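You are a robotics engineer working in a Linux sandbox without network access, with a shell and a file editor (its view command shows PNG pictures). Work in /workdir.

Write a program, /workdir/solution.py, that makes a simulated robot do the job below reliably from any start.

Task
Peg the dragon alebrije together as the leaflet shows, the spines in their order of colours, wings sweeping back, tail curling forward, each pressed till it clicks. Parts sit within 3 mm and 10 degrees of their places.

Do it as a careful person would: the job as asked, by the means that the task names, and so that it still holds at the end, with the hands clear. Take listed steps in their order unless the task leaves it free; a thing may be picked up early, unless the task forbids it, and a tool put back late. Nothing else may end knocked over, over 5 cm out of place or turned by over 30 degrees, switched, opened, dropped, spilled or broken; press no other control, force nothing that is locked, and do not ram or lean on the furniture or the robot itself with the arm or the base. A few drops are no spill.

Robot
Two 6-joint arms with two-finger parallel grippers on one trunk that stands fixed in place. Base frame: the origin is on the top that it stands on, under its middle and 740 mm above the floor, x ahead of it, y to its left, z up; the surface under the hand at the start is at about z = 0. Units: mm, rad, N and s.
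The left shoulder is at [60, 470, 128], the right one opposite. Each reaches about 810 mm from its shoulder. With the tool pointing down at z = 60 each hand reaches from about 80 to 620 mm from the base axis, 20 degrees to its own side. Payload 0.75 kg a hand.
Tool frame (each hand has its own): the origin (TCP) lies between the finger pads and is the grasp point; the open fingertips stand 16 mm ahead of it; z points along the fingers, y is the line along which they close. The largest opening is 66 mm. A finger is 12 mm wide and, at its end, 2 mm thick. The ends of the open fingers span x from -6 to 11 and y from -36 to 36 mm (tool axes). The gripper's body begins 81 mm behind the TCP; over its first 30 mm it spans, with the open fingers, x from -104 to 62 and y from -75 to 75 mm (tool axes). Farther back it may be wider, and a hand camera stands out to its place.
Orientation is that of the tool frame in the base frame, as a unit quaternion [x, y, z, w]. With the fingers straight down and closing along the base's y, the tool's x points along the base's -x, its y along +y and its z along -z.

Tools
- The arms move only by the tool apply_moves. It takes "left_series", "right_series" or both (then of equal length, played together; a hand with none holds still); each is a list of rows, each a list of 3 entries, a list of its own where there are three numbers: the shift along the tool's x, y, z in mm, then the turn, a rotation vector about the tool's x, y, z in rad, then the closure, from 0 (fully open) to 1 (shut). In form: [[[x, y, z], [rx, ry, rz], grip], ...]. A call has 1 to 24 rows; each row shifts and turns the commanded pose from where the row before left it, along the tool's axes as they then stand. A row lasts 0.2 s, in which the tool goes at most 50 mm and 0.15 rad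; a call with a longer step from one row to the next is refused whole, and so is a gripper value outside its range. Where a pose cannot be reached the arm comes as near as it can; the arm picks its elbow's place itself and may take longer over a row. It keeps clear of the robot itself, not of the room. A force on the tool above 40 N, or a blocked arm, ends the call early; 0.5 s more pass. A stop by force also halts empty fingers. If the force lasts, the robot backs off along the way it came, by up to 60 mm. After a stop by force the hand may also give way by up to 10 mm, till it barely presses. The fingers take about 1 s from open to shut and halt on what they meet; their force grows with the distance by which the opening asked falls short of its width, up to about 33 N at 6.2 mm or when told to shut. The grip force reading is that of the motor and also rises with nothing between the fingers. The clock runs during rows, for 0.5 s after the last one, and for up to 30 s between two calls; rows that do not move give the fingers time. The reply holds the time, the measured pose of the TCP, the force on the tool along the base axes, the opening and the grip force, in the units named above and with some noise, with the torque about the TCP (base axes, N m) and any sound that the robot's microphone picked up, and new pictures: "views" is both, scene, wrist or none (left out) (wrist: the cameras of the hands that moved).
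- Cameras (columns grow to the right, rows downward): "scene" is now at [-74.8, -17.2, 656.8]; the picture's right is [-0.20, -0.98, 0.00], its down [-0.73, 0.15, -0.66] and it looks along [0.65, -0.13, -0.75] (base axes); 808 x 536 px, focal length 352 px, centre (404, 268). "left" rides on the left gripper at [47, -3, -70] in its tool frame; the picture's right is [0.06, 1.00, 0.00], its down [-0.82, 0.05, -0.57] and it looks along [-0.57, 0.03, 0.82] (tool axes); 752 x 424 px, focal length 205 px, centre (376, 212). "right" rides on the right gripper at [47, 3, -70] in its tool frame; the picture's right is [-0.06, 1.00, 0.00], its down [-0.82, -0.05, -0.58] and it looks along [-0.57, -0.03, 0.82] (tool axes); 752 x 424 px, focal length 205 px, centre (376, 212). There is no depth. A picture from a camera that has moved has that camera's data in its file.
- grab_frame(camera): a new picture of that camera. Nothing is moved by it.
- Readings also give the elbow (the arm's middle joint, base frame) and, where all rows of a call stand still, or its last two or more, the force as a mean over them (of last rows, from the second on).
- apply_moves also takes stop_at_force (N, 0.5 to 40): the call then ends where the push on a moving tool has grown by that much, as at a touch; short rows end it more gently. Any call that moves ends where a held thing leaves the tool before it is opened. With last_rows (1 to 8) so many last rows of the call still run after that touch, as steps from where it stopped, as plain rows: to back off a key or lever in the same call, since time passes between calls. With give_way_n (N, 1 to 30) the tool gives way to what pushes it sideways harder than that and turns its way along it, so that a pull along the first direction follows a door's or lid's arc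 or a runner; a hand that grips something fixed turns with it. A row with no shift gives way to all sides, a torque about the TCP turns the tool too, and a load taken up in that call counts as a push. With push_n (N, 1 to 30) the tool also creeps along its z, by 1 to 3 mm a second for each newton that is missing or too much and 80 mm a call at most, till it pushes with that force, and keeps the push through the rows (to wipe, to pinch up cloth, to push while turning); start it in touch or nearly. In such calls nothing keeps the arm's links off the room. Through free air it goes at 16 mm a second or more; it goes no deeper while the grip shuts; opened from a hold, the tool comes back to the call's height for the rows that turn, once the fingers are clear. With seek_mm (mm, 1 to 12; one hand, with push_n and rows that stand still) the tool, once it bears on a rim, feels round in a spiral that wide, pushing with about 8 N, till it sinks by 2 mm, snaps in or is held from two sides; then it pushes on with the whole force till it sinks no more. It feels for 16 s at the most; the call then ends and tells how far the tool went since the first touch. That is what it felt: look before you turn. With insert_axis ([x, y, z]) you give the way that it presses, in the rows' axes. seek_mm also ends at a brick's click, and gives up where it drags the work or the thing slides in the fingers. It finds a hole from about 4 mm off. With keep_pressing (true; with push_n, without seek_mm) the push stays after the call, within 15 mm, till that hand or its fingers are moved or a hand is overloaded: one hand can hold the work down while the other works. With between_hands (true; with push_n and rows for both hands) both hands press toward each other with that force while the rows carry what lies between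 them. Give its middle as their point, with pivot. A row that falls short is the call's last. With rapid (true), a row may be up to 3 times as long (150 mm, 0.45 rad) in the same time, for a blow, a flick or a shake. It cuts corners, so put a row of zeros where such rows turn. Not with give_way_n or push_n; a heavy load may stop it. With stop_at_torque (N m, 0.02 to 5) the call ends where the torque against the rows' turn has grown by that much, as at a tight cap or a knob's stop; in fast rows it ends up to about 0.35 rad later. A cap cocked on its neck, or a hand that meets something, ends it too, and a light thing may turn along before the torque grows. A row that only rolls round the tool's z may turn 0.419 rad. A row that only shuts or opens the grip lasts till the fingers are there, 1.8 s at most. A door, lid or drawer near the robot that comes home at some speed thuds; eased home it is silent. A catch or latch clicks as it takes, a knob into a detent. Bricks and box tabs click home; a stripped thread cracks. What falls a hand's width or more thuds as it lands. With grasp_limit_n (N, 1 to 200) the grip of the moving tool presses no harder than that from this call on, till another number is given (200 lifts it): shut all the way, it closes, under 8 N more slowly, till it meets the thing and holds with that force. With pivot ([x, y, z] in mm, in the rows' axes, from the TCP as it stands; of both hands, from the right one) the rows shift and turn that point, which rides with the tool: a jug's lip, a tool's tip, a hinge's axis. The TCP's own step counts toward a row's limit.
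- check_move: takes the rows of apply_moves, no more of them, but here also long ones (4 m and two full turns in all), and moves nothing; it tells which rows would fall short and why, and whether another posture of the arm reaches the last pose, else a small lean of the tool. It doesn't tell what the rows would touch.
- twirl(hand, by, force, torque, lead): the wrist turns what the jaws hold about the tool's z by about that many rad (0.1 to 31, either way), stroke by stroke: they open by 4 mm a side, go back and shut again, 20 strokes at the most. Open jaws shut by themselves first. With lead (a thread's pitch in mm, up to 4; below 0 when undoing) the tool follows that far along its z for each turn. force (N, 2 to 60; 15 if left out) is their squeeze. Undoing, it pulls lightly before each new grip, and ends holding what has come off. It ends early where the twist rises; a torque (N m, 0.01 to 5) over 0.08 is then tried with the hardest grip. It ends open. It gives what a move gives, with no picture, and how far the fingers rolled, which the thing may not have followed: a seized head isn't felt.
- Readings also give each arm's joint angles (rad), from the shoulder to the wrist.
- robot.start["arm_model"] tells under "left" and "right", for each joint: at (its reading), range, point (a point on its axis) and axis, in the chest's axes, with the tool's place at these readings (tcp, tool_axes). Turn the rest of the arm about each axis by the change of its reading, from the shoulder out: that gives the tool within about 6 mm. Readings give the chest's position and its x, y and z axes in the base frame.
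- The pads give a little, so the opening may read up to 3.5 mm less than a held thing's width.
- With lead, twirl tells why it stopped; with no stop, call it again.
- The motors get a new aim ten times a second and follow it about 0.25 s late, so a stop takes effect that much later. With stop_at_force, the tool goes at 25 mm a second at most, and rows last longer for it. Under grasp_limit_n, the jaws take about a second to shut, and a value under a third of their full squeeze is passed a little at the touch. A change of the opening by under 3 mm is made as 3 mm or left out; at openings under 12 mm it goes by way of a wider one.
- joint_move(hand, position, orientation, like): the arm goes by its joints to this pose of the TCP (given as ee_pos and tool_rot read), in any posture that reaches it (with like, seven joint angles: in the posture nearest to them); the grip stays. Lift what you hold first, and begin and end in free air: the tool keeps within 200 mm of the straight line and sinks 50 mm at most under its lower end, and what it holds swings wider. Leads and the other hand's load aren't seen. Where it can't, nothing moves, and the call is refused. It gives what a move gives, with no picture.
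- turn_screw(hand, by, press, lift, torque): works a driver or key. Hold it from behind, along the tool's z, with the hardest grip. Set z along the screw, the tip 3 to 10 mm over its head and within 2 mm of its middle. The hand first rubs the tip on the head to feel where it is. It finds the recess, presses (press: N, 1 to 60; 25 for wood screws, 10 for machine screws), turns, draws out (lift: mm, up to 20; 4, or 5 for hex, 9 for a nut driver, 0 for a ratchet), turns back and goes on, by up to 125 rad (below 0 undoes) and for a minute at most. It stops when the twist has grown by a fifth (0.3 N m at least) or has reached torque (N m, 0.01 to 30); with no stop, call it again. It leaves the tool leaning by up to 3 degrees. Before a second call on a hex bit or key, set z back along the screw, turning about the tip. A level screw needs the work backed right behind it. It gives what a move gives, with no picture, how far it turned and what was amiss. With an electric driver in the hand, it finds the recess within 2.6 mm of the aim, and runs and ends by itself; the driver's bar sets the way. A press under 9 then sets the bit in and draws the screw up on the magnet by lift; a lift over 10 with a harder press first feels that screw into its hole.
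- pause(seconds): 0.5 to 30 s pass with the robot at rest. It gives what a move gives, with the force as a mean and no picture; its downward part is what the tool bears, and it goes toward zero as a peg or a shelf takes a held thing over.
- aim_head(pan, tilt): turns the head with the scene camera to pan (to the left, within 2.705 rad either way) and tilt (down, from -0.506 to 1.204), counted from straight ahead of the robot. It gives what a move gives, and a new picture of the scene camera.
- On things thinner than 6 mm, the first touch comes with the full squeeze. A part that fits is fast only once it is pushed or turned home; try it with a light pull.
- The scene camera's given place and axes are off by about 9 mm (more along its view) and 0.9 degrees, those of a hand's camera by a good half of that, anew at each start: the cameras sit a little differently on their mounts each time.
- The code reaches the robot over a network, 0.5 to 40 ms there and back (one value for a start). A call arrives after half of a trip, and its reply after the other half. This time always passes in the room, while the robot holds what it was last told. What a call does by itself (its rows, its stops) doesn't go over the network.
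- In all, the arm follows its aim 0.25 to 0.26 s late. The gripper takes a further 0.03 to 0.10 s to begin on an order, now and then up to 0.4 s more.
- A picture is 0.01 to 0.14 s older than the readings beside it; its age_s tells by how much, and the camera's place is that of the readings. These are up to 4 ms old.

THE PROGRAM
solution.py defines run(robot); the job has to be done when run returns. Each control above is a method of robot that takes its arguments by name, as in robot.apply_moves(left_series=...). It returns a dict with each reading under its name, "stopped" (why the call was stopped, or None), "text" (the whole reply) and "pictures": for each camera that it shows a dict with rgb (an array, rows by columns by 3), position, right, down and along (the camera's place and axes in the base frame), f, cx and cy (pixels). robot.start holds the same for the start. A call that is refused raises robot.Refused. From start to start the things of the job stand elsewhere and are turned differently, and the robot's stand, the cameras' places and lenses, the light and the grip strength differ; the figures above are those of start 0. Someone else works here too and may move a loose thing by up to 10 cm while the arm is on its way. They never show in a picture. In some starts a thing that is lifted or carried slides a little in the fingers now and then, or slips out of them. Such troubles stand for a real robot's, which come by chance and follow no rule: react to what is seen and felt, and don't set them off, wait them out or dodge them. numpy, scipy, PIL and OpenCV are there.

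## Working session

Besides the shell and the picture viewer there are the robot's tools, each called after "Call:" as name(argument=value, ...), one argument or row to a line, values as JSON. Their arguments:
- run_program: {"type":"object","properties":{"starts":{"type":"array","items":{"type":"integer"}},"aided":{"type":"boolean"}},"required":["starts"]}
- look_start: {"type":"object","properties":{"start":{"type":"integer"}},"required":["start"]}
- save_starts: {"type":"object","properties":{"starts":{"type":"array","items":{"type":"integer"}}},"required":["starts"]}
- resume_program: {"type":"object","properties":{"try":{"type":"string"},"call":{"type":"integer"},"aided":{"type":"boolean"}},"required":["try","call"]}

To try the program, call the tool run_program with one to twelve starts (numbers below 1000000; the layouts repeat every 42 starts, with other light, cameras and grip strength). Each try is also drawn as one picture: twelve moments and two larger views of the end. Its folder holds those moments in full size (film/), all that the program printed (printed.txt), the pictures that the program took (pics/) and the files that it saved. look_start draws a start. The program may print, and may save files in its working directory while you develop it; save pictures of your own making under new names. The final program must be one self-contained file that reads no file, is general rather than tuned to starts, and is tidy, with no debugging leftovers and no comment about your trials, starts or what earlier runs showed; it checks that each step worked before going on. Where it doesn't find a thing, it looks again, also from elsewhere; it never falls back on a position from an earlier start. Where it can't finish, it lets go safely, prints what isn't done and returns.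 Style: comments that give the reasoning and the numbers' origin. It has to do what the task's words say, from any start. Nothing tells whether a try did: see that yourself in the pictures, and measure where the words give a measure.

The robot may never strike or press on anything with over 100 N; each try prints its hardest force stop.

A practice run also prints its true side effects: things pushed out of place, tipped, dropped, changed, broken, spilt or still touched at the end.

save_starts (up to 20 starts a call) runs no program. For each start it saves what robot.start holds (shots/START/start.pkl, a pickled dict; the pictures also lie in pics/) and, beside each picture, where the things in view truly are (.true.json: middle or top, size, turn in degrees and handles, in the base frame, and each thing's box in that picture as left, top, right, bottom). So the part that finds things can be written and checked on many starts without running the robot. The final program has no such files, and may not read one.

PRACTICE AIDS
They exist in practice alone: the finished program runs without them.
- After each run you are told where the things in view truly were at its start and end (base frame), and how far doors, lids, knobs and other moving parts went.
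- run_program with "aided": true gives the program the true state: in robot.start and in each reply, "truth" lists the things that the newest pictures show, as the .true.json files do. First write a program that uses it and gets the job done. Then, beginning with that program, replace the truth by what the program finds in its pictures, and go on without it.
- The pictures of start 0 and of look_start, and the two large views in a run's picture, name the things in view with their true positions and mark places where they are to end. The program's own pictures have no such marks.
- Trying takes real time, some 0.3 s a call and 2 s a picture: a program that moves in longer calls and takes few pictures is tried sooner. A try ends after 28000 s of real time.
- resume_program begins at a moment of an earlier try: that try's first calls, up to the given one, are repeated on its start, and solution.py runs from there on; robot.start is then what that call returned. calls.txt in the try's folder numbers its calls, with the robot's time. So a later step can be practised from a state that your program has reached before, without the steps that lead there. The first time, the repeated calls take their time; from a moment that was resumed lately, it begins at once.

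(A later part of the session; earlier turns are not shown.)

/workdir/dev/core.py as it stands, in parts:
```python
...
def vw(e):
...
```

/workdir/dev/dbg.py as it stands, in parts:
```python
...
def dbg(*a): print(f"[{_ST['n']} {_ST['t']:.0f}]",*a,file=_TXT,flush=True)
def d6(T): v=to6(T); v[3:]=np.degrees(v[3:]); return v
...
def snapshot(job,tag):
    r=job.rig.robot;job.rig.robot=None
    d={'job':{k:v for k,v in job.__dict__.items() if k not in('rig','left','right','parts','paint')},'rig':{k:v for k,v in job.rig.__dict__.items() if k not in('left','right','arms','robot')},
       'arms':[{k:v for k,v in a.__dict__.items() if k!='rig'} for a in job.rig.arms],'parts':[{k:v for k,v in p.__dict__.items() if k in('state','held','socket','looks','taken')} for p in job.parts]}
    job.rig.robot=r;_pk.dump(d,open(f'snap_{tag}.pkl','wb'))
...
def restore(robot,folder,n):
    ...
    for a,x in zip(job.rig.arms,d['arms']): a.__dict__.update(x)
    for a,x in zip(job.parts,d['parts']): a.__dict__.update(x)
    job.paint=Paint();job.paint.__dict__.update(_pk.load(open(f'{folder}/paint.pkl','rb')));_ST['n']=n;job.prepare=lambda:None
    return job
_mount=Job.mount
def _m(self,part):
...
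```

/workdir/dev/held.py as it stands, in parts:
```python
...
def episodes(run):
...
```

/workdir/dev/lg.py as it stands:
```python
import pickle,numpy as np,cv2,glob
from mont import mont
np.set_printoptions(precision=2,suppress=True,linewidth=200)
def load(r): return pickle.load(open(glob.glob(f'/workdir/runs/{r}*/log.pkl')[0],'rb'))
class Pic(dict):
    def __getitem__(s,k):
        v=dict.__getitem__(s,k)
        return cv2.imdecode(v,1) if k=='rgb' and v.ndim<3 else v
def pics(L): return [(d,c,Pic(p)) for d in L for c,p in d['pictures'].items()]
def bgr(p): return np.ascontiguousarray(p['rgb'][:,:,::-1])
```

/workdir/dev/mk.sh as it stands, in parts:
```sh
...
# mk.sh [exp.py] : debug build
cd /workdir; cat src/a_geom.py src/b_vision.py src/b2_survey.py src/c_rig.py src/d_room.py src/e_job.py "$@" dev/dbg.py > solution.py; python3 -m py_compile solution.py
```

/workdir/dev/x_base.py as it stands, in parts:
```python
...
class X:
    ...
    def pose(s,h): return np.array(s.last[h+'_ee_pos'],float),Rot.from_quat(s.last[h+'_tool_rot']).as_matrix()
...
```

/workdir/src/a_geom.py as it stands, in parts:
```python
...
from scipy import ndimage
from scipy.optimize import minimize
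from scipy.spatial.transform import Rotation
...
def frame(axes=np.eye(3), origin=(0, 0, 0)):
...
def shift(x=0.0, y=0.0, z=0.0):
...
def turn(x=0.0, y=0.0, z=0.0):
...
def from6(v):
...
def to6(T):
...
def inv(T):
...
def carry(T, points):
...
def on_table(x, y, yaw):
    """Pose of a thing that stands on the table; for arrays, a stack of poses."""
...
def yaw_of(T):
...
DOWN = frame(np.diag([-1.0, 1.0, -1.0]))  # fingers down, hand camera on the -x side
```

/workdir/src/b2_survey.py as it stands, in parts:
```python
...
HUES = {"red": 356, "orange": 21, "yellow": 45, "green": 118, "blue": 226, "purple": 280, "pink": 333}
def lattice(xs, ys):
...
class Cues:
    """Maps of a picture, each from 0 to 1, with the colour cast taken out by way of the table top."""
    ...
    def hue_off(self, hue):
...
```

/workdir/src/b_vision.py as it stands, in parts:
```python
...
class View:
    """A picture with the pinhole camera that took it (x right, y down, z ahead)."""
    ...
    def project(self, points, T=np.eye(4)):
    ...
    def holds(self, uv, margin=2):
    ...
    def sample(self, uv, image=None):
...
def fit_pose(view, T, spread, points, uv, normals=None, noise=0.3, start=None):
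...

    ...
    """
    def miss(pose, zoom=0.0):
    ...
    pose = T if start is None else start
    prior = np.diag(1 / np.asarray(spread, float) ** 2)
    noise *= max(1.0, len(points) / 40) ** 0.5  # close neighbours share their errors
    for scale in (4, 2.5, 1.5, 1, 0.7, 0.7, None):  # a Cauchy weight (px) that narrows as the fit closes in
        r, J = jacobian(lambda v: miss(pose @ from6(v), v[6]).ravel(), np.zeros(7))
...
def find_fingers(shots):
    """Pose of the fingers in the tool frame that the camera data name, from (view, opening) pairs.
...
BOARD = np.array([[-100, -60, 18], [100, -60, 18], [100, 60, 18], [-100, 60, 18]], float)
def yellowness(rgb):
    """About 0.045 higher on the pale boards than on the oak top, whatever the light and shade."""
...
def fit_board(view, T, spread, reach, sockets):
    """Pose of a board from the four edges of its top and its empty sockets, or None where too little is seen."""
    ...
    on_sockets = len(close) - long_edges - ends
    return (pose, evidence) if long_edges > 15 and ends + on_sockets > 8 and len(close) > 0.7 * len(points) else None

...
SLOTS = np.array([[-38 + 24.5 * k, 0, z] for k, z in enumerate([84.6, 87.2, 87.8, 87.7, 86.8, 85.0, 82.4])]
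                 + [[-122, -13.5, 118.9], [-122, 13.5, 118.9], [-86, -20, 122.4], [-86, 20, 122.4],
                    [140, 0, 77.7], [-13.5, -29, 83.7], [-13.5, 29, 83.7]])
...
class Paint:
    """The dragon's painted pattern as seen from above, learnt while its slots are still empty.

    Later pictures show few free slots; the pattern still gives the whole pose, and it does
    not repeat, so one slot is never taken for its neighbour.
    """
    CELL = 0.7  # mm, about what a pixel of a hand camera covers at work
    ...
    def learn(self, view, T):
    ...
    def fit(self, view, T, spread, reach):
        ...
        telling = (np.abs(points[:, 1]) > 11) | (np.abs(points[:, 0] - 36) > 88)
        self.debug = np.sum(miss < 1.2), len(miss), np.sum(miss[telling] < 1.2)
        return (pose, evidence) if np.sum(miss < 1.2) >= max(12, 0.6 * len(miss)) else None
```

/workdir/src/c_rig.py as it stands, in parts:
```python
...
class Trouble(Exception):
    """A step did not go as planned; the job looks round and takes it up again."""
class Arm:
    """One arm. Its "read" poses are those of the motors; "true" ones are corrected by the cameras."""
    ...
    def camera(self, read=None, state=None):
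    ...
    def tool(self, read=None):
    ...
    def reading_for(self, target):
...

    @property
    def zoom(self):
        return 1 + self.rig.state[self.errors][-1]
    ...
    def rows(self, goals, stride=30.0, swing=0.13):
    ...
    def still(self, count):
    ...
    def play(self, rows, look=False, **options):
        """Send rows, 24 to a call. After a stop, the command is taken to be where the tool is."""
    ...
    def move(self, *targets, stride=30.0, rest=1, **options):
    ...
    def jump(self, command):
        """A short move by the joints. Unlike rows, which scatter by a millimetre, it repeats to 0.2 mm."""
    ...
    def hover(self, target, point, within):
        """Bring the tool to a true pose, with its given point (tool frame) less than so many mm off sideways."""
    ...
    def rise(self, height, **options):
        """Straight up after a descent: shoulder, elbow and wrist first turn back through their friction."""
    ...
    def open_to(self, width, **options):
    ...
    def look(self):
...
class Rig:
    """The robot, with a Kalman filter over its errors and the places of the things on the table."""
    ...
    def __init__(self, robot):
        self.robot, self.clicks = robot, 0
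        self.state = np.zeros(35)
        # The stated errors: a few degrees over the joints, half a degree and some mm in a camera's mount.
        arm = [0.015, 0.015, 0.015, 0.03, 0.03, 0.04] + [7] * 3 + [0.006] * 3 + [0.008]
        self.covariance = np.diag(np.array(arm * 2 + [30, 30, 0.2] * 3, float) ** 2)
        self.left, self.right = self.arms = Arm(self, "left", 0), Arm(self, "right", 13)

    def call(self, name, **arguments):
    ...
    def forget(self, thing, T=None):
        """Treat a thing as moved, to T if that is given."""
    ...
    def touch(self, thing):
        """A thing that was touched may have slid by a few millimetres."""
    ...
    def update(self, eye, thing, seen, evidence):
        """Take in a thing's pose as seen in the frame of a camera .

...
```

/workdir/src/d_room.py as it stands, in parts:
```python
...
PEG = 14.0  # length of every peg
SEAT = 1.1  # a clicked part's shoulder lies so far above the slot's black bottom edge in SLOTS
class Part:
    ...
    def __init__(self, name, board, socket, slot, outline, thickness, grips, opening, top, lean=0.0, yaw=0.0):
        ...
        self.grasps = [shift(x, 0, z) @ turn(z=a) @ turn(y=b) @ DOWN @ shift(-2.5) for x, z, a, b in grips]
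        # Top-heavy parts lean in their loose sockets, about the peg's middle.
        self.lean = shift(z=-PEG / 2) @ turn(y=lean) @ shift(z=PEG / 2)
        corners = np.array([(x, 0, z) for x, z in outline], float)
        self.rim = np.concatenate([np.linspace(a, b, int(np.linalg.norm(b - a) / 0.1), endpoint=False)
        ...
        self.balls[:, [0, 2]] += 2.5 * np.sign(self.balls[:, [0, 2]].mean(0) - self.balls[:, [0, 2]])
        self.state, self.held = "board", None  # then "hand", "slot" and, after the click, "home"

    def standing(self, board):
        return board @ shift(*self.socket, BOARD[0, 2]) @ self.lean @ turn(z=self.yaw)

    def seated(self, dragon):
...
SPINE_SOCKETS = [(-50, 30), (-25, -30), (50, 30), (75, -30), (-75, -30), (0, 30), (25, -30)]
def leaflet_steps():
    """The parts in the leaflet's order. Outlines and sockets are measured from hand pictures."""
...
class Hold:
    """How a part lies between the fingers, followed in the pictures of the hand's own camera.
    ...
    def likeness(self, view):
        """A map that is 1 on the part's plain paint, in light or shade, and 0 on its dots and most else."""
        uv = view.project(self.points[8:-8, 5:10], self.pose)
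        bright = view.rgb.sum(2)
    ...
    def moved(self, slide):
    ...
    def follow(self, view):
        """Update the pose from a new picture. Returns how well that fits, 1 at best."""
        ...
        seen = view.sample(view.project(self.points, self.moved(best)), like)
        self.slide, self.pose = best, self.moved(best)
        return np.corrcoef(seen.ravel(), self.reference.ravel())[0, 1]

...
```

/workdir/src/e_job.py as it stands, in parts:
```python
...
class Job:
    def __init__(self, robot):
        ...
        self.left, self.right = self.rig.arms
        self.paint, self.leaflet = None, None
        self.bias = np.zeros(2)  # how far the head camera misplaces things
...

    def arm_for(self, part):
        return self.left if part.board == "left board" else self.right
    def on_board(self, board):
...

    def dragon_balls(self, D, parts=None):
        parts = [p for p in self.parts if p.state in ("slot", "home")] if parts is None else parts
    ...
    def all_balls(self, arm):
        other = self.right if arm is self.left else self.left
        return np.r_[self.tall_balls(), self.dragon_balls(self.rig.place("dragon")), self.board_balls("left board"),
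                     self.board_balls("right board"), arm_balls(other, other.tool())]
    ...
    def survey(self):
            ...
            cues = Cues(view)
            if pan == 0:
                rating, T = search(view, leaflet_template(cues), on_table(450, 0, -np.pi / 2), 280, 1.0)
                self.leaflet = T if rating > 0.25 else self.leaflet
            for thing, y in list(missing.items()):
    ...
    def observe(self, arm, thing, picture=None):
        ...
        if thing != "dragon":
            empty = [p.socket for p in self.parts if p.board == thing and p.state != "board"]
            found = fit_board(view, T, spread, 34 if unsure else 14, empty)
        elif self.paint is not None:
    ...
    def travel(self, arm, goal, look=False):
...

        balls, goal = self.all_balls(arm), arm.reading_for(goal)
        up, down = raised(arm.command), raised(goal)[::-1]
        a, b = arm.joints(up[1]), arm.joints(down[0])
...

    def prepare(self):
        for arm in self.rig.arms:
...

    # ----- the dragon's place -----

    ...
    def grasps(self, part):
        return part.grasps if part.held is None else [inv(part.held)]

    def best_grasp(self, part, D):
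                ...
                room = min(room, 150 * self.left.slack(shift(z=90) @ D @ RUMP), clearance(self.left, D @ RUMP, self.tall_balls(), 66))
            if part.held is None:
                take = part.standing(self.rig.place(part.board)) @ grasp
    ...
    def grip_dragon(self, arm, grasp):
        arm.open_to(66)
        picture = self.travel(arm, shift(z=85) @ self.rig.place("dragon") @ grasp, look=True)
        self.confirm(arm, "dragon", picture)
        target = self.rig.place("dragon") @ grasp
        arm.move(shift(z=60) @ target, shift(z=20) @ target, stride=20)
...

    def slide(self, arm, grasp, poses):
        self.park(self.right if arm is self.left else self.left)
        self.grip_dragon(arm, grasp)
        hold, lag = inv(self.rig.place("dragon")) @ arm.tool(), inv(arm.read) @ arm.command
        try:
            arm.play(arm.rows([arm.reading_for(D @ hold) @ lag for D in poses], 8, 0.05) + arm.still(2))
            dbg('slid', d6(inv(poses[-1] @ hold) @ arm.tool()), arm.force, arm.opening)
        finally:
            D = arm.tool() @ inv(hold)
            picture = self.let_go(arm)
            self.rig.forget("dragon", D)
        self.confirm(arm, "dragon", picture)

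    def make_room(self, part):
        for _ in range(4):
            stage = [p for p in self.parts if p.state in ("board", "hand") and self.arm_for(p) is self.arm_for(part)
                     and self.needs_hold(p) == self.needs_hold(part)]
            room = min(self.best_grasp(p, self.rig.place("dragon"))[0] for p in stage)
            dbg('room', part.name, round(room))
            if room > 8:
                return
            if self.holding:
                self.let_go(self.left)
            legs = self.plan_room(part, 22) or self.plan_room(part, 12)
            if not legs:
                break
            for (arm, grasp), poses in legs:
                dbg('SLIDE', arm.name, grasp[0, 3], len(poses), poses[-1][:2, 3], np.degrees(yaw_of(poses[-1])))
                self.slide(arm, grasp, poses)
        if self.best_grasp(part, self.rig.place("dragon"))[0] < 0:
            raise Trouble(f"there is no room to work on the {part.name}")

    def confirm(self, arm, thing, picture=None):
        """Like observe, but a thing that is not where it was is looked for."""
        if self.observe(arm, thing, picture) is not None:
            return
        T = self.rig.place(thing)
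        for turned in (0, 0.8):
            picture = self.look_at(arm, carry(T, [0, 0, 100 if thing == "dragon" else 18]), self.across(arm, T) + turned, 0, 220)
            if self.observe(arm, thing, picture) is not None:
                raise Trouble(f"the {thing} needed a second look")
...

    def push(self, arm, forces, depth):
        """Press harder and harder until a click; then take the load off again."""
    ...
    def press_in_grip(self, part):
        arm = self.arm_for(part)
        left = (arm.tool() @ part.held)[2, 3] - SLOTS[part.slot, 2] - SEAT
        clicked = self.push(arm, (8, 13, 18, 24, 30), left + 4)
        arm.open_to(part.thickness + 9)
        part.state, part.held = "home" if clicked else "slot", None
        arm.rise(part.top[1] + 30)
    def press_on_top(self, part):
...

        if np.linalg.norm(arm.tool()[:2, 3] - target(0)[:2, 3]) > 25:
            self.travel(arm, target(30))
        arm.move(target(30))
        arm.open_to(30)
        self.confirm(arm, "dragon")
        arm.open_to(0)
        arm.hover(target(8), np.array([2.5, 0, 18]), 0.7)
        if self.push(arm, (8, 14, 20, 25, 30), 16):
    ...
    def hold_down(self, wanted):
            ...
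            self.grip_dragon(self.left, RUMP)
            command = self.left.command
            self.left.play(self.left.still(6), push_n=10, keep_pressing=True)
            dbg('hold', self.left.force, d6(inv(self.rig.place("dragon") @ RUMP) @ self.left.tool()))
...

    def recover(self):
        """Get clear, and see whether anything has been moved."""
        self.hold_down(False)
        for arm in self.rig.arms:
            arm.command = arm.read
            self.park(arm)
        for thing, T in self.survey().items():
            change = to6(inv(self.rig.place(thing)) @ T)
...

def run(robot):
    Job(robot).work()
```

```bash
cd /workdir && python3 - <<'E'
def sub(s,a,b,n=1):
    assert s.count(a)>=1,a
    return s.replace(a,b)
s=open('src/b_vision.py').read()
s=sub(s,'''        self.debug = np.sum(miss < 1.2), len(miss), np.sum(miss[telling] < 1.2)
        return (pose, evidence) if np.sum(miss < 1.2) >= max(12, 0.6 * len(miss)) else None
''','''        return (pose, evidence) if np.mean(miss < 1.2) > 0.6 and np.sum(miss[telling] < 1.2) > 10 else None
''')
s=sub(s,'''    Later pictures show few free slots; the pattern still gives the whole pose, and it does
    not repeat, so one slot is never taken for its neighbour.
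''','''    Later pictures show few free slots; the pattern still gives the whole pose.
''')
s=sub(s,'''    return (pose, evidence) if long_edges > 15 and ends + on_sockets > 8 and len(close) > 0.7 * len(points) else None''',
'''    enough = long_edges + on_sockets / 2 > 15 and ends + on_sockets > 8 and long_edges + ends > 15
    return (pose, evidence) if enough and len(close) > 0.7 * len(points) else None''')
open('src/b_vision.py','w').write(s)
s=open('src/a_geom.py').read();s=sub(s,'import minimize','import linear_sum_assignment, minimize');open('src/a_geom.py','w').write(s)

s=open('src/c_rig.py').read()
s=sub(s,'''        self.robot, self.clicks = robot, 0
        self.state = np.zeros(35)
''','''        self.robot, self.clicks = robot, 0
        self.left, self.right = self.arms = Arm(self, "left", 0), Arm(self, "right", 13)
        self.reset()

    def reset(self):
        self.state = np.zeros(35)
''')
s=sub(s,''' float) ** 2)
        self.left, self.right = self.arms = Arm(self, "left", 0), Arm(self, "right", 13)
''',''' float) ** 2)
''')
s=sub(s,'''    @property
    def zoom''','''    def own_view(self, picture):
        """The picture as a view in the tool frame."""
        return View(picture, inv(self.fingers), self.zoom)

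    @property
    def zoom''')
s=sub(s,"a camera .","a camera.")
open('src/c_rig.py','w').write(s)

s=open('src/d_room.py').read()
s=sub(s,'''        self.slide, self.pose = best, self.moved(best)
''','''        # Light and background feign slides of about a millimetre at the peg's tip, so such small ones count for little.
        along, _, down = carry(inv(self.first) @ self.moved(best), [0, 0, -PEG]) + [0, 0, PEG]
        trust = np.array([along, down / 1.5 if down < 0 else down / 4, along]) ** 2
        self.slide, self.pose = best, self.moved(best * trust / (trust + 1.2))
''')
s=sub(s,'''        uv = view.project(self.points[8:-8, 5:10], self.pose)''','''        uv = view.project(self.points[8:-8, 5:10], self.moved(self.slide))''')
s=sub(s,'''        self.state, self.held = "board", None  # then "hand", "slot" and, after the click, "home"
''','''        self.state, self.hold = "board", None  # then "hand", "slot" and, after the click, "home"
''')
open('src/d_room.py','w').write(s)

s=open('src/e_job.py').read()
s=sub(s,"self.paint, self.leaflet = None, None","self.paint = self.leaflet = self.overview = None")
s=sub(s,'''            if pan == 0:
''','''            if pan == 0:
                self.overview = view
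''')
s=sub(s,'''            empty = [p.socket for p in self.parts if p.board == thing and p.state != "board"]
            found = fit_board(view, T, spread, 34 if unsure else 14, empty)''','''            found = fit_board(view, T, spread, 34 if unsure else 14, self.empty_sockets(thing))''')
s=sub(s,'''    def dragon_balls(''','''    def empty_sockets(self, board):
        return [p.socket for p in self.parts if p.board == board and p.state != "board"]

    def dragon_balls(''')
a=s.index('    def prepare(self):');b=s.index("    # ----- the dragon's place")
s=s[:a]+'''    def calibrate(self, rough, aside):
        """Look at the dragon and its own board with each hand, and learn the arms' errors from that."""
        self.rig.reset()
        for thing, T in rough.items():
            self.rig.forget(thing, T)
        paint, sightings, spines = Paint(), 0, []
        for arm in sorted(self.rig.arms, key=lambda arm: np.linalg.norm(arm.shoulder - rough["dragon"][:3, 3])):
            board, shots, boards = arm.name + " board", [], []
            # Views from differing sides and slants tell the joints' offsets from the camera's.
            for x, turned, pitch in ((-40, 0, 0.15), (30, 0, 0.15), (-10, -0.5 * arm.side, -0.35)):
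                D = self.rig.place("dragon")
                picture = self.look_at(arm, carry(D, [x, 0, 100]), self.across(arm, D) + turned + aside, pitch, 175)
                shots.append((picture, arm.opening))
                seen = self.observe(arm, "dragon", picture)
                if seen is not None:
                    paint.learn(arm.view(picture), seen)
                    sightings += 1
            for turned, pitch, opening in ((0, 0, 66), (np.pi / 2, 0, 40), (0, -0.4, 66)):
                B = self.rig.place(board)
                arm.open_to(opening)
                picture = self.look_at(arm, carry(B, [0, 0, 18]), yaw_of(B) + turned + aside, pitch, 210)
                shots.append((picture, arm.opening))
                seen = self.observe(arm, board, picture)
                if seen is not None:
                    boards.append((arm.view(picture), seen))
            self.park(arm)
            fingers = find_fingers([(View(picture, arm.mount, arm.zoom), opening) for picture, opening in shots])
            if fingers is None or len(boards) < 2 or sightings < 2:
                raise Trouble(f"the {arm.name} camera did not make out its fingers, its board and the dragon")
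            arm.fingers = inv(arm.mount) @ fingers
            dbg('fingers', d6(fingers), 'cal', np.degrees(self.rig.state[arm.errors][:6]))
            if arm is self.left:
                self.sort_spines(boards)
        return paint

    def sort_spines(self, boards):
        """Give each colour the socket in which it stands."""
        shown = np.zeros((7, 7))
        for view, B in boards:
            cues = Cues(view)
            uv = view.project([np.c_[lattice(x + np.arange(-5, 6), y + np.arange(-2, 3)), np.full(55, 40)]
                               for x, y in SPINE_SOCKETS], B)
            shown += [view.sample(uv, np.float32(cues.paint * np.exp(-(cues.hue_off(hue) / 16) ** 2))).mean(1)
                      for hue in HUES.values()]
        colours, sockets = linear_sum_assignment(shown, maximize=True)
        dbg('colours', sockets, shown[colours, sockets])
        for part, socket in zip(self.parts, sockets):
            part.socket = SPINE_SOCKETS[socket]

    def has_moved(self, thing, before):
        """Whether a thing looks different in two head pictures taken alike."""
        balls = self.dragon_balls(self.rig.place(thing)) if thing == "dragon" else self.board_balls(thing)
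        uv = before.project(balls[::3, None, :3] + np.pad(lattice(range(-12, 13, 3), range(-12, 13, 3)), ((0, 0), (0, 1))))
        old, new = (view.sample(uv[before.holds(uv)]) for view in (before, self.overview))
        share = np.mean(np.abs(old - new * old.mean(0) / new.mean(0)).max(1) > 40)
        dbg('changed', thing, round(share, 3))
        return share > 0.05

    def prepare(self):
        """A thing that is moved during the calibration would spoil it, so it is then done again."""
        for arm in self.rig.arms:
            arm.move(shift(290, arm.shoulder[1], 300) @ DOWN)
        rough = self.survey()
        for aside in (0, 0.3, -0.3, 0.6, -0.6):
            before = self.overview
            try:
                paint = self.calibrate(rough, aside)
            except Trouble as trouble:
                print(trouble)
                dbg('TROUBLE', trouble)
                paint = None
                self.get_clear()
            again = self.survey()
            if paint is not None and not any([self.has_moved(thing, before) for thing in rough]):
                break
            rough = again
        if paint is None:
            raise Trouble("the cameras could not be calibrated")
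        self.paint = paint
        self.bias = np.median([T[:2, 3] - self.rig.place(thing)[:2, 3] for thing, T in rough.items()], axis=0)
        if self.leaflet is not None:
            self.leaflet = shift(*-self.bias) @ self.leaflet

'''+s[b:]
s=sub(s,"part.grasps if part.held is None else [inv(part.held)]","part.grasps if part.hold is None else [inv(part.hold.pose)]")
s=sub(s,"if part.held is None:","if part.hold is None:")
a=s.index('    def slide(self');b=s.index('    def confirm(')
s=s[:a]+'''    def slide(self, arm, grasp, poses):
        planned = self.rig.place("dragon")
        self.park(self.other(arm))
        self.grip_dragon(arm, grasp)
        start, lag = arm.tool(), inv(arm.read) @ arm.command
        goals = [D @ inv(planned) @ start for D in poses]
        try:
            if np.linalg.norm(to6(inv(planned) @ self.rig.place("dragon")) * [1, 1, 0, 0, 0, 150]) > 25:
                raise Trouble("the dragon is not where the slide was planned from")
            arm.play(arm.rows([arm.reading_for(T) @ lag for T in goals], 8, 0.05) + arm.still(1))
            # The load leaves the hand up to 15 mm behind: make that up, then take the strain off the arm.
            behind = np.clip(goals[-1][:2, 3] - arm.tool()[:2, 3], -15, 15)
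            arm.play(arm.rows([shift(*behind) @ arm.command], 4) + arm.still(1))
            dbg('slid', behind, d6(inv(goals[-1]) @ arm.tool()), arm.force, arm.opening)
            arm.jump(shift(*-0.7 * behind) @ arm.command)
        finally:
            D = arm.tool() @ inv(start) @ self.rig.place("dragon")
            picture = self.let_go(arm)
            self.rig.forget("dragon", D)
        if self.observe(arm, "dragon", picture) is None:
            self.locate(arm, "dragon")
        dbg('slid off by', d6(inv(poses[-1]) @ self.rig.place("dragon")))

    def make_room(self, part):
        """Slide the dragon until the hands reach this part's slot and those of its stage."""
        unfinished = False
        for _ in range(12):
            stage = [p for p in self.parts if p.state in ("board", "hand") and self.arm_for(p) is self.arm_for(part)
                     and self.needs_hold(p) == self.needs_hold(part)]
            room = min(self.best_grasp(p, self.rig.place("dragon"))[0] for p in stage)
            dbg('room', part.name, round(room))
            if room > 8 and not unfinished:
                return
            self.hold_down(False)
            legs = self.plan_room(part, 22) or (room <= 8 and self.plan_room(part, 12))
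            if not legs:
                break
            # The dragon strays a little from the plan, so it is looked at again after each stretch.
            (arm, grasp), poses = legs[0]
            count = len(poses) if len(poses) < 13 else 9
            unfinished = len(legs) > 1 or count < len(poses)
            dbg('SLIDE', arm.name, grasp[0, 3], [len(leg[1]) for leg in legs], poses[count - 1][:2, 3], np.degrees(yaw_of(poses[count - 1])))
            self.slide(arm, grasp, poses[:count])
        if self.best_grasp(part, self.rig.place("dragon"))[0] < 0:
            raise Trouble(f"there is no room to work on the {part.name}")

    def locate(self, arm, thing):
        """Look at a thing from well above, and from another side if need be."""
        T = self.rig.place(thing)
        for turned in (0, 0.8, -0.8):
            picture = self.look_at(arm, carry(T, [0, 0, 100 if thing == "dragon" else 18]), self.across(arm, T) + turned, 0, 220)
            if self.observe(arm, thing, picture) is not None:
                return
            self.rig.forget(thing)
        raise Trouble(f"the {thing} is not where it was")

'''+s[b:]
a=s.index('    def confirm(');b=s.index('    def push(self')
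s=s[:a]+'''    def approach(self, arm, thing, goal):
        """Go to a pose over a thing, goal(), and see that the thing is still there."""
        for _ in range(2):
            picture = self.travel(arm, goal(), look=True)
            self.check_hold(arm, picture)
            if self.observe(arm, thing, picture) is None:
                self.locate(arm, thing)
            elif np.linalg.norm((goal() - arm.tool())[:2, 3]) < 25:
                return
        raise Trouble(f"the {thing} does not show from where the hand has to work")

    # ----- one part -----

    def check_hold(self, arm, picture):
        """See how the part in this hand, if any, lies there now."""
        for part in self.parts:
            if part.state == "hand" and self.arm_for(part) is arm:
                if arm.opening < part.thickness / 3:
                    part.state, part.hold = "lost", None
                    raise Trouble(f"the {part.name} has slipped out")
                quality = part.hold.follow(arm.own_view(picture))
                dbg('  held', round(quality, 2), part.hold.slide * [1, 1, 57.3], d6(inv(part.hold.first) @ part.hold.pose @ shift(z=-PEG))[[0, 2, 4]] + [0, PEG, 0], arm.opening)

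    def pick(self, part):
        arm, grasp = self.arm_for(part), self.best_grasp(part, self.rig.place("dragon"))[1]

        def target(height):
            return shift(z=height) @ part.standing(self.rig.place(part.board)) @ grasp

        arm.open_to(part.opening)
        clear = max(p.top[1] for p in self.on_board(part.board)) + 45 - grasp[2, 3]
        self.approach(arm, part.board, lambda: target(max(clear, 85)))
        arm.move(target(clear), target(40), stride=20)
        self.observe(arm, part.board)
        arm.hover(target(0), np.zeros(3), 0.9)
        picture = arm.open_to(0, look=True)["pictures"][arm.name]
        off, board = to6(inv(target(0)) @ arm.tool()), inv(arm.tool()) @ self.rig.place(part.board)
        dbg('closed', arm.opening, arm.force, d6(inv(target(0)) @ arm.tool()))
        if abs(arm.opening - part.thickness + 1) > 3:
            arm.open_to(part.opening)
            raise Trouble(f"the {part.name} is not between the fingers")
        # The pads centre the part and lay it flat; along them it stays as it stood.
        part.state, part.hold = "hand", Hold(part, inv(grasp @ from6(off * [1, 0, 1, 0, 1, 0])), arm.own_view(picture))
        if part.lean:  # a leaning peg binds in its socket
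            peg = part.standing(self.rig.place(part.board)) @ shift(z=-PEG / 2)
            arm.jump(peg @ turn(y=-part.lean / 2) @ inv(peg) @ arm.command)
        picture = arm.rise(80, look=True)["pictures"][arm.name]
        self.rig.touch(part.board)
        self.check_hold(arm, picture)
        if self.observe(arm, part.board, picture) is None and fit_board(
                arm.view(picture), arm.tool() @ board, [5, 5, 5, 0.08, 0.08, 0.04], 30, self.empty_sockets(part.board)):
            arm.move(target(4), stride=6)
            arm.open_to(part.opening)
            part.state, part.hold = "board", None
            raise Trouble(f"the board came up with the {part.name}")

    def insert(self, part):
        """Set the peg into its slot, feeling round a little where it meets the rim."""
        arm = self.arm_for(part)

        def target(x, y, height):
            return part.seated(self.rig.place("dragon")) @ shift(x, y, height + PEG) @ inv(part.hold.pose)

        def where():
            return carry(inv(part.seated(self.rig.place("dragon"))) @ arm.tool() @ part.hold.pose, [0, 0, -PEG])

        # Where the camera would look past an end of the dragon, the first look is taken from nearer its middle.
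        eye = carry(inv(self.rig.place("dragon")) @ target(0, 0, 0), [47, 0, -70])[0]
        self.approach(arm, "dragon", lambda: target(np.clip(eye, -140, 130) - eye, 0, 64))
        arm.move(target(0, 0, 55), target(0, 0, 24), stride=20)
        # A slot takes a tip from 1.3 mm off. Along the pads, where the part can slide, the search goes wider.
        for x, y in ((0, 0), (0, 0), (2, 0), (-2, 0), (0, 1.6), (0, -1.6), (4, 0), (-4, 0)):
            picture = arm.look()
            self.check_hold(arm, picture)
            self.observe(arm, "dragon", picture)
            arm.hover(target(x, y, 4), carry(part.hold.pose, [0, 0, -PEG]), 0.55)
            log, step, free = [where()], -4.5 - where()[2], min(arm.force[2], 5)
            # The rim stops the tip about 1 mm below the slot's nominal height; friction alone may hold the arm up too.
            for _ in range(6):
                arm.jump(shift(z=step) @ arm.command)
                log += [where(), arm.force[2]]
                step = -2.5
                if where()[2] < -6.5 or arm.force[2] > free + (5 if where()[2] > -4 else 8):
                    break
            dbg('PECK', part.name, (x, y), round(free), *log)
            self.rig.touch("dragon")
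            if where()[2] < -6.5:
                return
            arm.rise(25)
        raise Trouble(f"the {part.name} did not find its slot")

'''+s[b:]
s=sub(s,'''        left = (arm.tool() @ part.held)[2, 3] - SLOTS[part.slot, 2] - SEAT
        clicked = self.push(arm, (8, 13, 18, 24, 30), left + 4)''','''        left = (arm.tool() @ part.hold.pose)[2, 3] - SLOTS[part.slot, 2] - SEAT
        # The fingers slip from about 22 N; on a horn they do so from 16 N, and turn it.
        clicked = self.push(arm, (8, 12) if part.name == "horn" else (8, 13, 18, 24, 30), left + 4)''')
s=sub(s,'part.state, part.held = "home"','part.state, part.hold = "home"')
s=sub(s,'''        picture = self.travel(arm, shift(z=85) @ self.rig.place("dragon") @ grasp, look=True)
        self.confirm(arm, "dragon", picture)
''','''        self.approach(arm, "dragon", lambda: shift(z=85) @ self.rig.place("dragon") @ grasp)
''')
s=sub(s,'''        if np.linalg.norm(arm.tool()[:2, 3] - target(0)[:2, 3]) > 25:
            self.travel(arm, target(30))
        arm.move(target(30))
        arm.open_to(30)
        self.confirm(arm, "dragon")
        arm.open_to(0)
''','''        arm.open_to(30)
        self.approach(arm, "dragon", lambda: target(30))
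        arm.open_to(0)
''')
s=sub(s,"self.park(self.right if arm is self.left else self.left)","self.park(self.other(arm))")
s=sub(s,'''        other = self.right if arm is self.left else self.left
''','''        other = self.other(arm)
''')
s=sub(s,'''    def arm_for(''','''    def other(self, arm):
        return self.right if arm is self.left else self.left

    def arm_for(''')
s=sub(s,'''            command = self.left.command
''','')
s=sub(s,'''        balls, goal = self.all_balls(arm), arm.reading_for(goal)
        up, down''','''        if np.linalg.norm(to6(inv(arm.tool()) @ goal) * [1, 1, 0, 100, 100, 100]) < 25:
            return arm.move(goal, look=look).get("pictures", {}).get(arm.name)
        balls, goal = self.all_balls(arm), arm.reading_for(goal)
        up, down''')
a=s.index('    def recover(self):');b=s.index('def run(robot)')
s=s[:a]+'''    def get_clear(self):
        self.hold_down(False)
        for arm in self.rig.arms:
            self.park(arm)

    def recover(self):
        """Get clear, and see whether anything has been moved."""
        self.get_clear()
        for thing, T in self.survey().items():
            change = to6(inv(self.rig.place(thing)) @ T)
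            dbg('survey', thing, d6(inv(self.rig.place(thing)) @ T))
            if np.linalg.norm(change[:2]) > 16 or abs(change[5]) > 0.13:
                self.rig.forget(thing, T)
                arm = min(self.rig.arms, key=lambda arm: np.linalg.norm(arm.shoulder - T[:3, 3]))
                self.locate(arm, thing)
                self.park(arm)

    def work(self):
        self.prepare()
        for part in self.parts:
            for attempt in range(6 * (part.state != "home")):
                dbg('=====', part.name, part.state)
                try:
                    if attempt:
                        self.recover()
                    self.mount(part)
                    break
                except Trouble as trouble:
                    print(f"{part.name}: {trouble}")
                    dbg('TROUBLE', trouble)
                    if part.state == "lost":
                        self.recover()
                        break
            if part.state != "home":
                break
        self.get_clear()
        print("not done:", [p.name for p in self.parts if p.state != "home"])


'''+s[b:]
s=sub(s,'''        self.hold_down(False)
        for arm in self.rig.arms:
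            self.park(arm)

    def recover''','''        self.hold_down(False)
        for arm in self.rig.arms:
            self.park(arm)

    def recover''')
open('src/e_job.py','w').write(s)
s=open('src/d_room.py').read()
s=sub(s,'''        # Top-heavy parts lean in their loose sockets, about the peg's middle.
        self.lean = shift(z=-PEG / 2) @ turn(y=lean) @ shift(z=PEG / 2)
''','''        self.lean = lean  # top-heavy parts lean in their loose sockets, about the peg's middle
''')
s=sub(s,"return board @ shift(*self.socket, BOARD[0, 2]) @ self.lean @ turn(z=self.yaw)","return board @ shift(*self.socket, BOARD[0, 2] - PEG / 2) @ turn(y=self.lean) @ shift(z=PEG / 2) @ turn(z=self.yaw)")
open('src/d_room.py','w').write(s)
s=open('dev/dbg.py').read()
s=sub(s,"('state','held','socket','looks','taken')}","('state','socket','arm')}|{'hold':p.hold and p.hold.__dict__}")
s=sub(s,"    for a,x in zip(job.parts,d['parts']): a.__dict__.update(x)\n","    for a,x in zip(job.parts,d['parts']):\n        a.__dict__.update(x)\n        if a.hold: h=Hold.__new__(Hold);h.__dict__.update(a.hold);a.hold=h\n")
s=sub(s,"not in('rig','left','right','parts','paint')","not in('rig','left','right','parts','paint','overview')")
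open('dev/dbg.py','w').write(s)
E
grep -n 'confirm\|\.held' src/*.py; dev/mk.sh; cd dev; python3 - <<'E'
from core import *
import core
P=pics(load('034_start1'));parts=leaflet_steps()
# lifted-board test
d,c,p=P[84];L=load('034_start1');d0=[e for e in L if e['n']==490][0]
B=on_table(*d0['state'][Rig.THINGS['right board']]);board=inv(d0['tool']['right'])@B
f=fit_board(vw(P[84]),d['tool']['right']@board,[5,5,5,.08,.08,.04],30,[q.socket for q in parts[7:12]]);print(f and d6(inv(B)@f[0]))
# post-lift fits
from held import episodes
for run in('034_start3','034_start6','034_start5'):
    L=load(run);P=pics(L);o=[]
    for k,ids in episodes(run):
        d,c,p=P[ids[0]];B=on_table(*d['state'][Rig.THINGS[parts[k].board]]);em=[q.socket for q in parts[:k+1] if q.board==parts[k].board]
        f=fit_board(vw(P[ids[0]]),B,[8,8,1.2,.005,.005,.05],14,em);g=fit_board(vw(P[ids[0]]),shift(z=80)@B,[5,5,5,.08,.08,.04],30,em)
        o.append(('ok' if f else '--')+(f'L{g[0][2,3]:.0f}' if g else ''))
    print(run,*o)
P=pics(load('034_start0'));j=Job.__new__(Job);j.parts=parts;core.dbg=print
class R:
    def place(s,t): return on_table(*P[14][0]['state'][Rig.THINGS[t]])
j.rig=R()
for a,b in((0,14),(14,17)):
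    j.overview=vw(P[b]);[j.has_moved(t,vw(P[a])) for t in Rig.THINGS]
for run in('034_start0','034_start3','034_start6','034_start1','034_start2'):
    P=pics(load(run));j.sort_spines([(vw(P[i]),on_table(*P[i][0]['state'][Rig.THINGS['left board']])) for i in range(1,13) if P[i][1]=='left'][3:])
E
```

```text
None
034_start3 okL59 okL73 ok ok ok okL61 ok ok ok ok ok ok --L81 --
034_start6 okL84 okL80 ok ok okL77 ok okL78 ok okL72 ok ok okL60 -- --
034_start5 okL64 ok okL72 okL77 ok ok okL60 ok ok ok okL78 okL77 -- --
changed dragon 0.759
changed left board 0.0
changed right board 0.0
changed dragon 0.0
changed left board 0.0
changed right board 0.0
colours [0 1 2 3 4 5 6] [0.88 1.77 0.45 1.3  1.32 1.07 1.28]
colours [0 1 2 3 4 5 6] [0.81 1.95 0.35 1.98 1.57 0.84 1.53]
colours [0 1 2 3 4 5 6] [1.4  2.71 1.46 1.39 1.68 1.31 1.8 ]
colours [0 1 2 3 4 5 6] [1.06 1.42 0.72 1.02 1.54 0.77 1.47]
colours [0 1 2 3 4 5 6] [0.91 1.63 0.59 1.02 1.58 1.   1.5 ]
```

```bash
cd /workdir/dev && cat > lb.py <<'E'
from core import *
from held import episodes
def stands_out(view, T):
    points = lattice(range(-112, 113, 2), range(-72, 73, 2))
    beyond = np.maximum(np.abs(points[:, 0]) - 100, np.abs(points[:, 1]) - 60)
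    uv = view.project(np.c_[points, np.full(len(points), 18)], T)
    colours = view.sample(uv)
    r,g,b=colours.T
    wood = view.holds(uv) & (r>g) & (g>1.1*b) & (b>0.35*r) & (r>60)
    pale = yellowness(colours)
    return np.median(pale[wood & (beyond < -3) & (beyond > -12)]) - np.median(pale[wood & (beyond > 3)])
parts=leaflet_steps()
for run in('034_start1','034_start3','034_start6','034_start5','032'):
    L=load(run);P=pics(L);o=[]
    for k,ids in episodes(run):
        d,c,p=P[ids[0]];B=on_table(*d['state'][Rig.THINGS[parts[k].board]]);v=vw(P[ids[0]])
        o.append(f"{stands_out(v,B)*1000:.0f}/{stands_out(v,shift(z=80)@B)*1000:.0f}")
    print(run,*o)
E
python3 lb.py 2>&1 | tail -8
```

```text
034_start1 38/6 36/-3 38/-0 35/-1 36/1 39/-2 36/-1 44/6 49/2 39/-4 34/4 15/35
034_start3 38/5 38/-0 40/-2 42/3 38/3 39/-2 41/-0 42/3 44/6 37/-3 36/1 42/2 38/6 39/7
034_start6 39/3 37/-1 40/-2 39/-0 38/1 39/-2 37/-1 45/0 47/-4 38/-5 37/-1 40/2 36/5 40/4
034_start5 41/4 40/-3 37/0 37/-0 40/2 38/-0 39/-2 46/2 48/-0 41/-4 35/-2 42/-4 37/7 41/4
032 39/-0 38/0 38/-0 37/1 38/4 37/-3 39/0 42/3 43/3 39/-4 35/2 44/-0 37/1 41/2
```

```bash
cd /workdir; wc -l src/*.py dev/dbg.py; cat dev/mk.sh
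```

```text
   64 src/a_geom.py
   97 src/b2_survey.py
  353 src/b_vision.py
  272 src/c_rig.py
  265 src/d_room.py
  584 src/e_job.py
   46 dev/dbg.py
 1681 total
#!/bin/bash
# mk.sh [exp.py] : debug build
cd /workdir; cat src/a_geom.py src/b_vision.py src/b2_survey.py src/c_rig.py src/d_room.py src/e_job.py "$@" dev/dbg.py > solution.py; python3 -m py_compile solution.py
```

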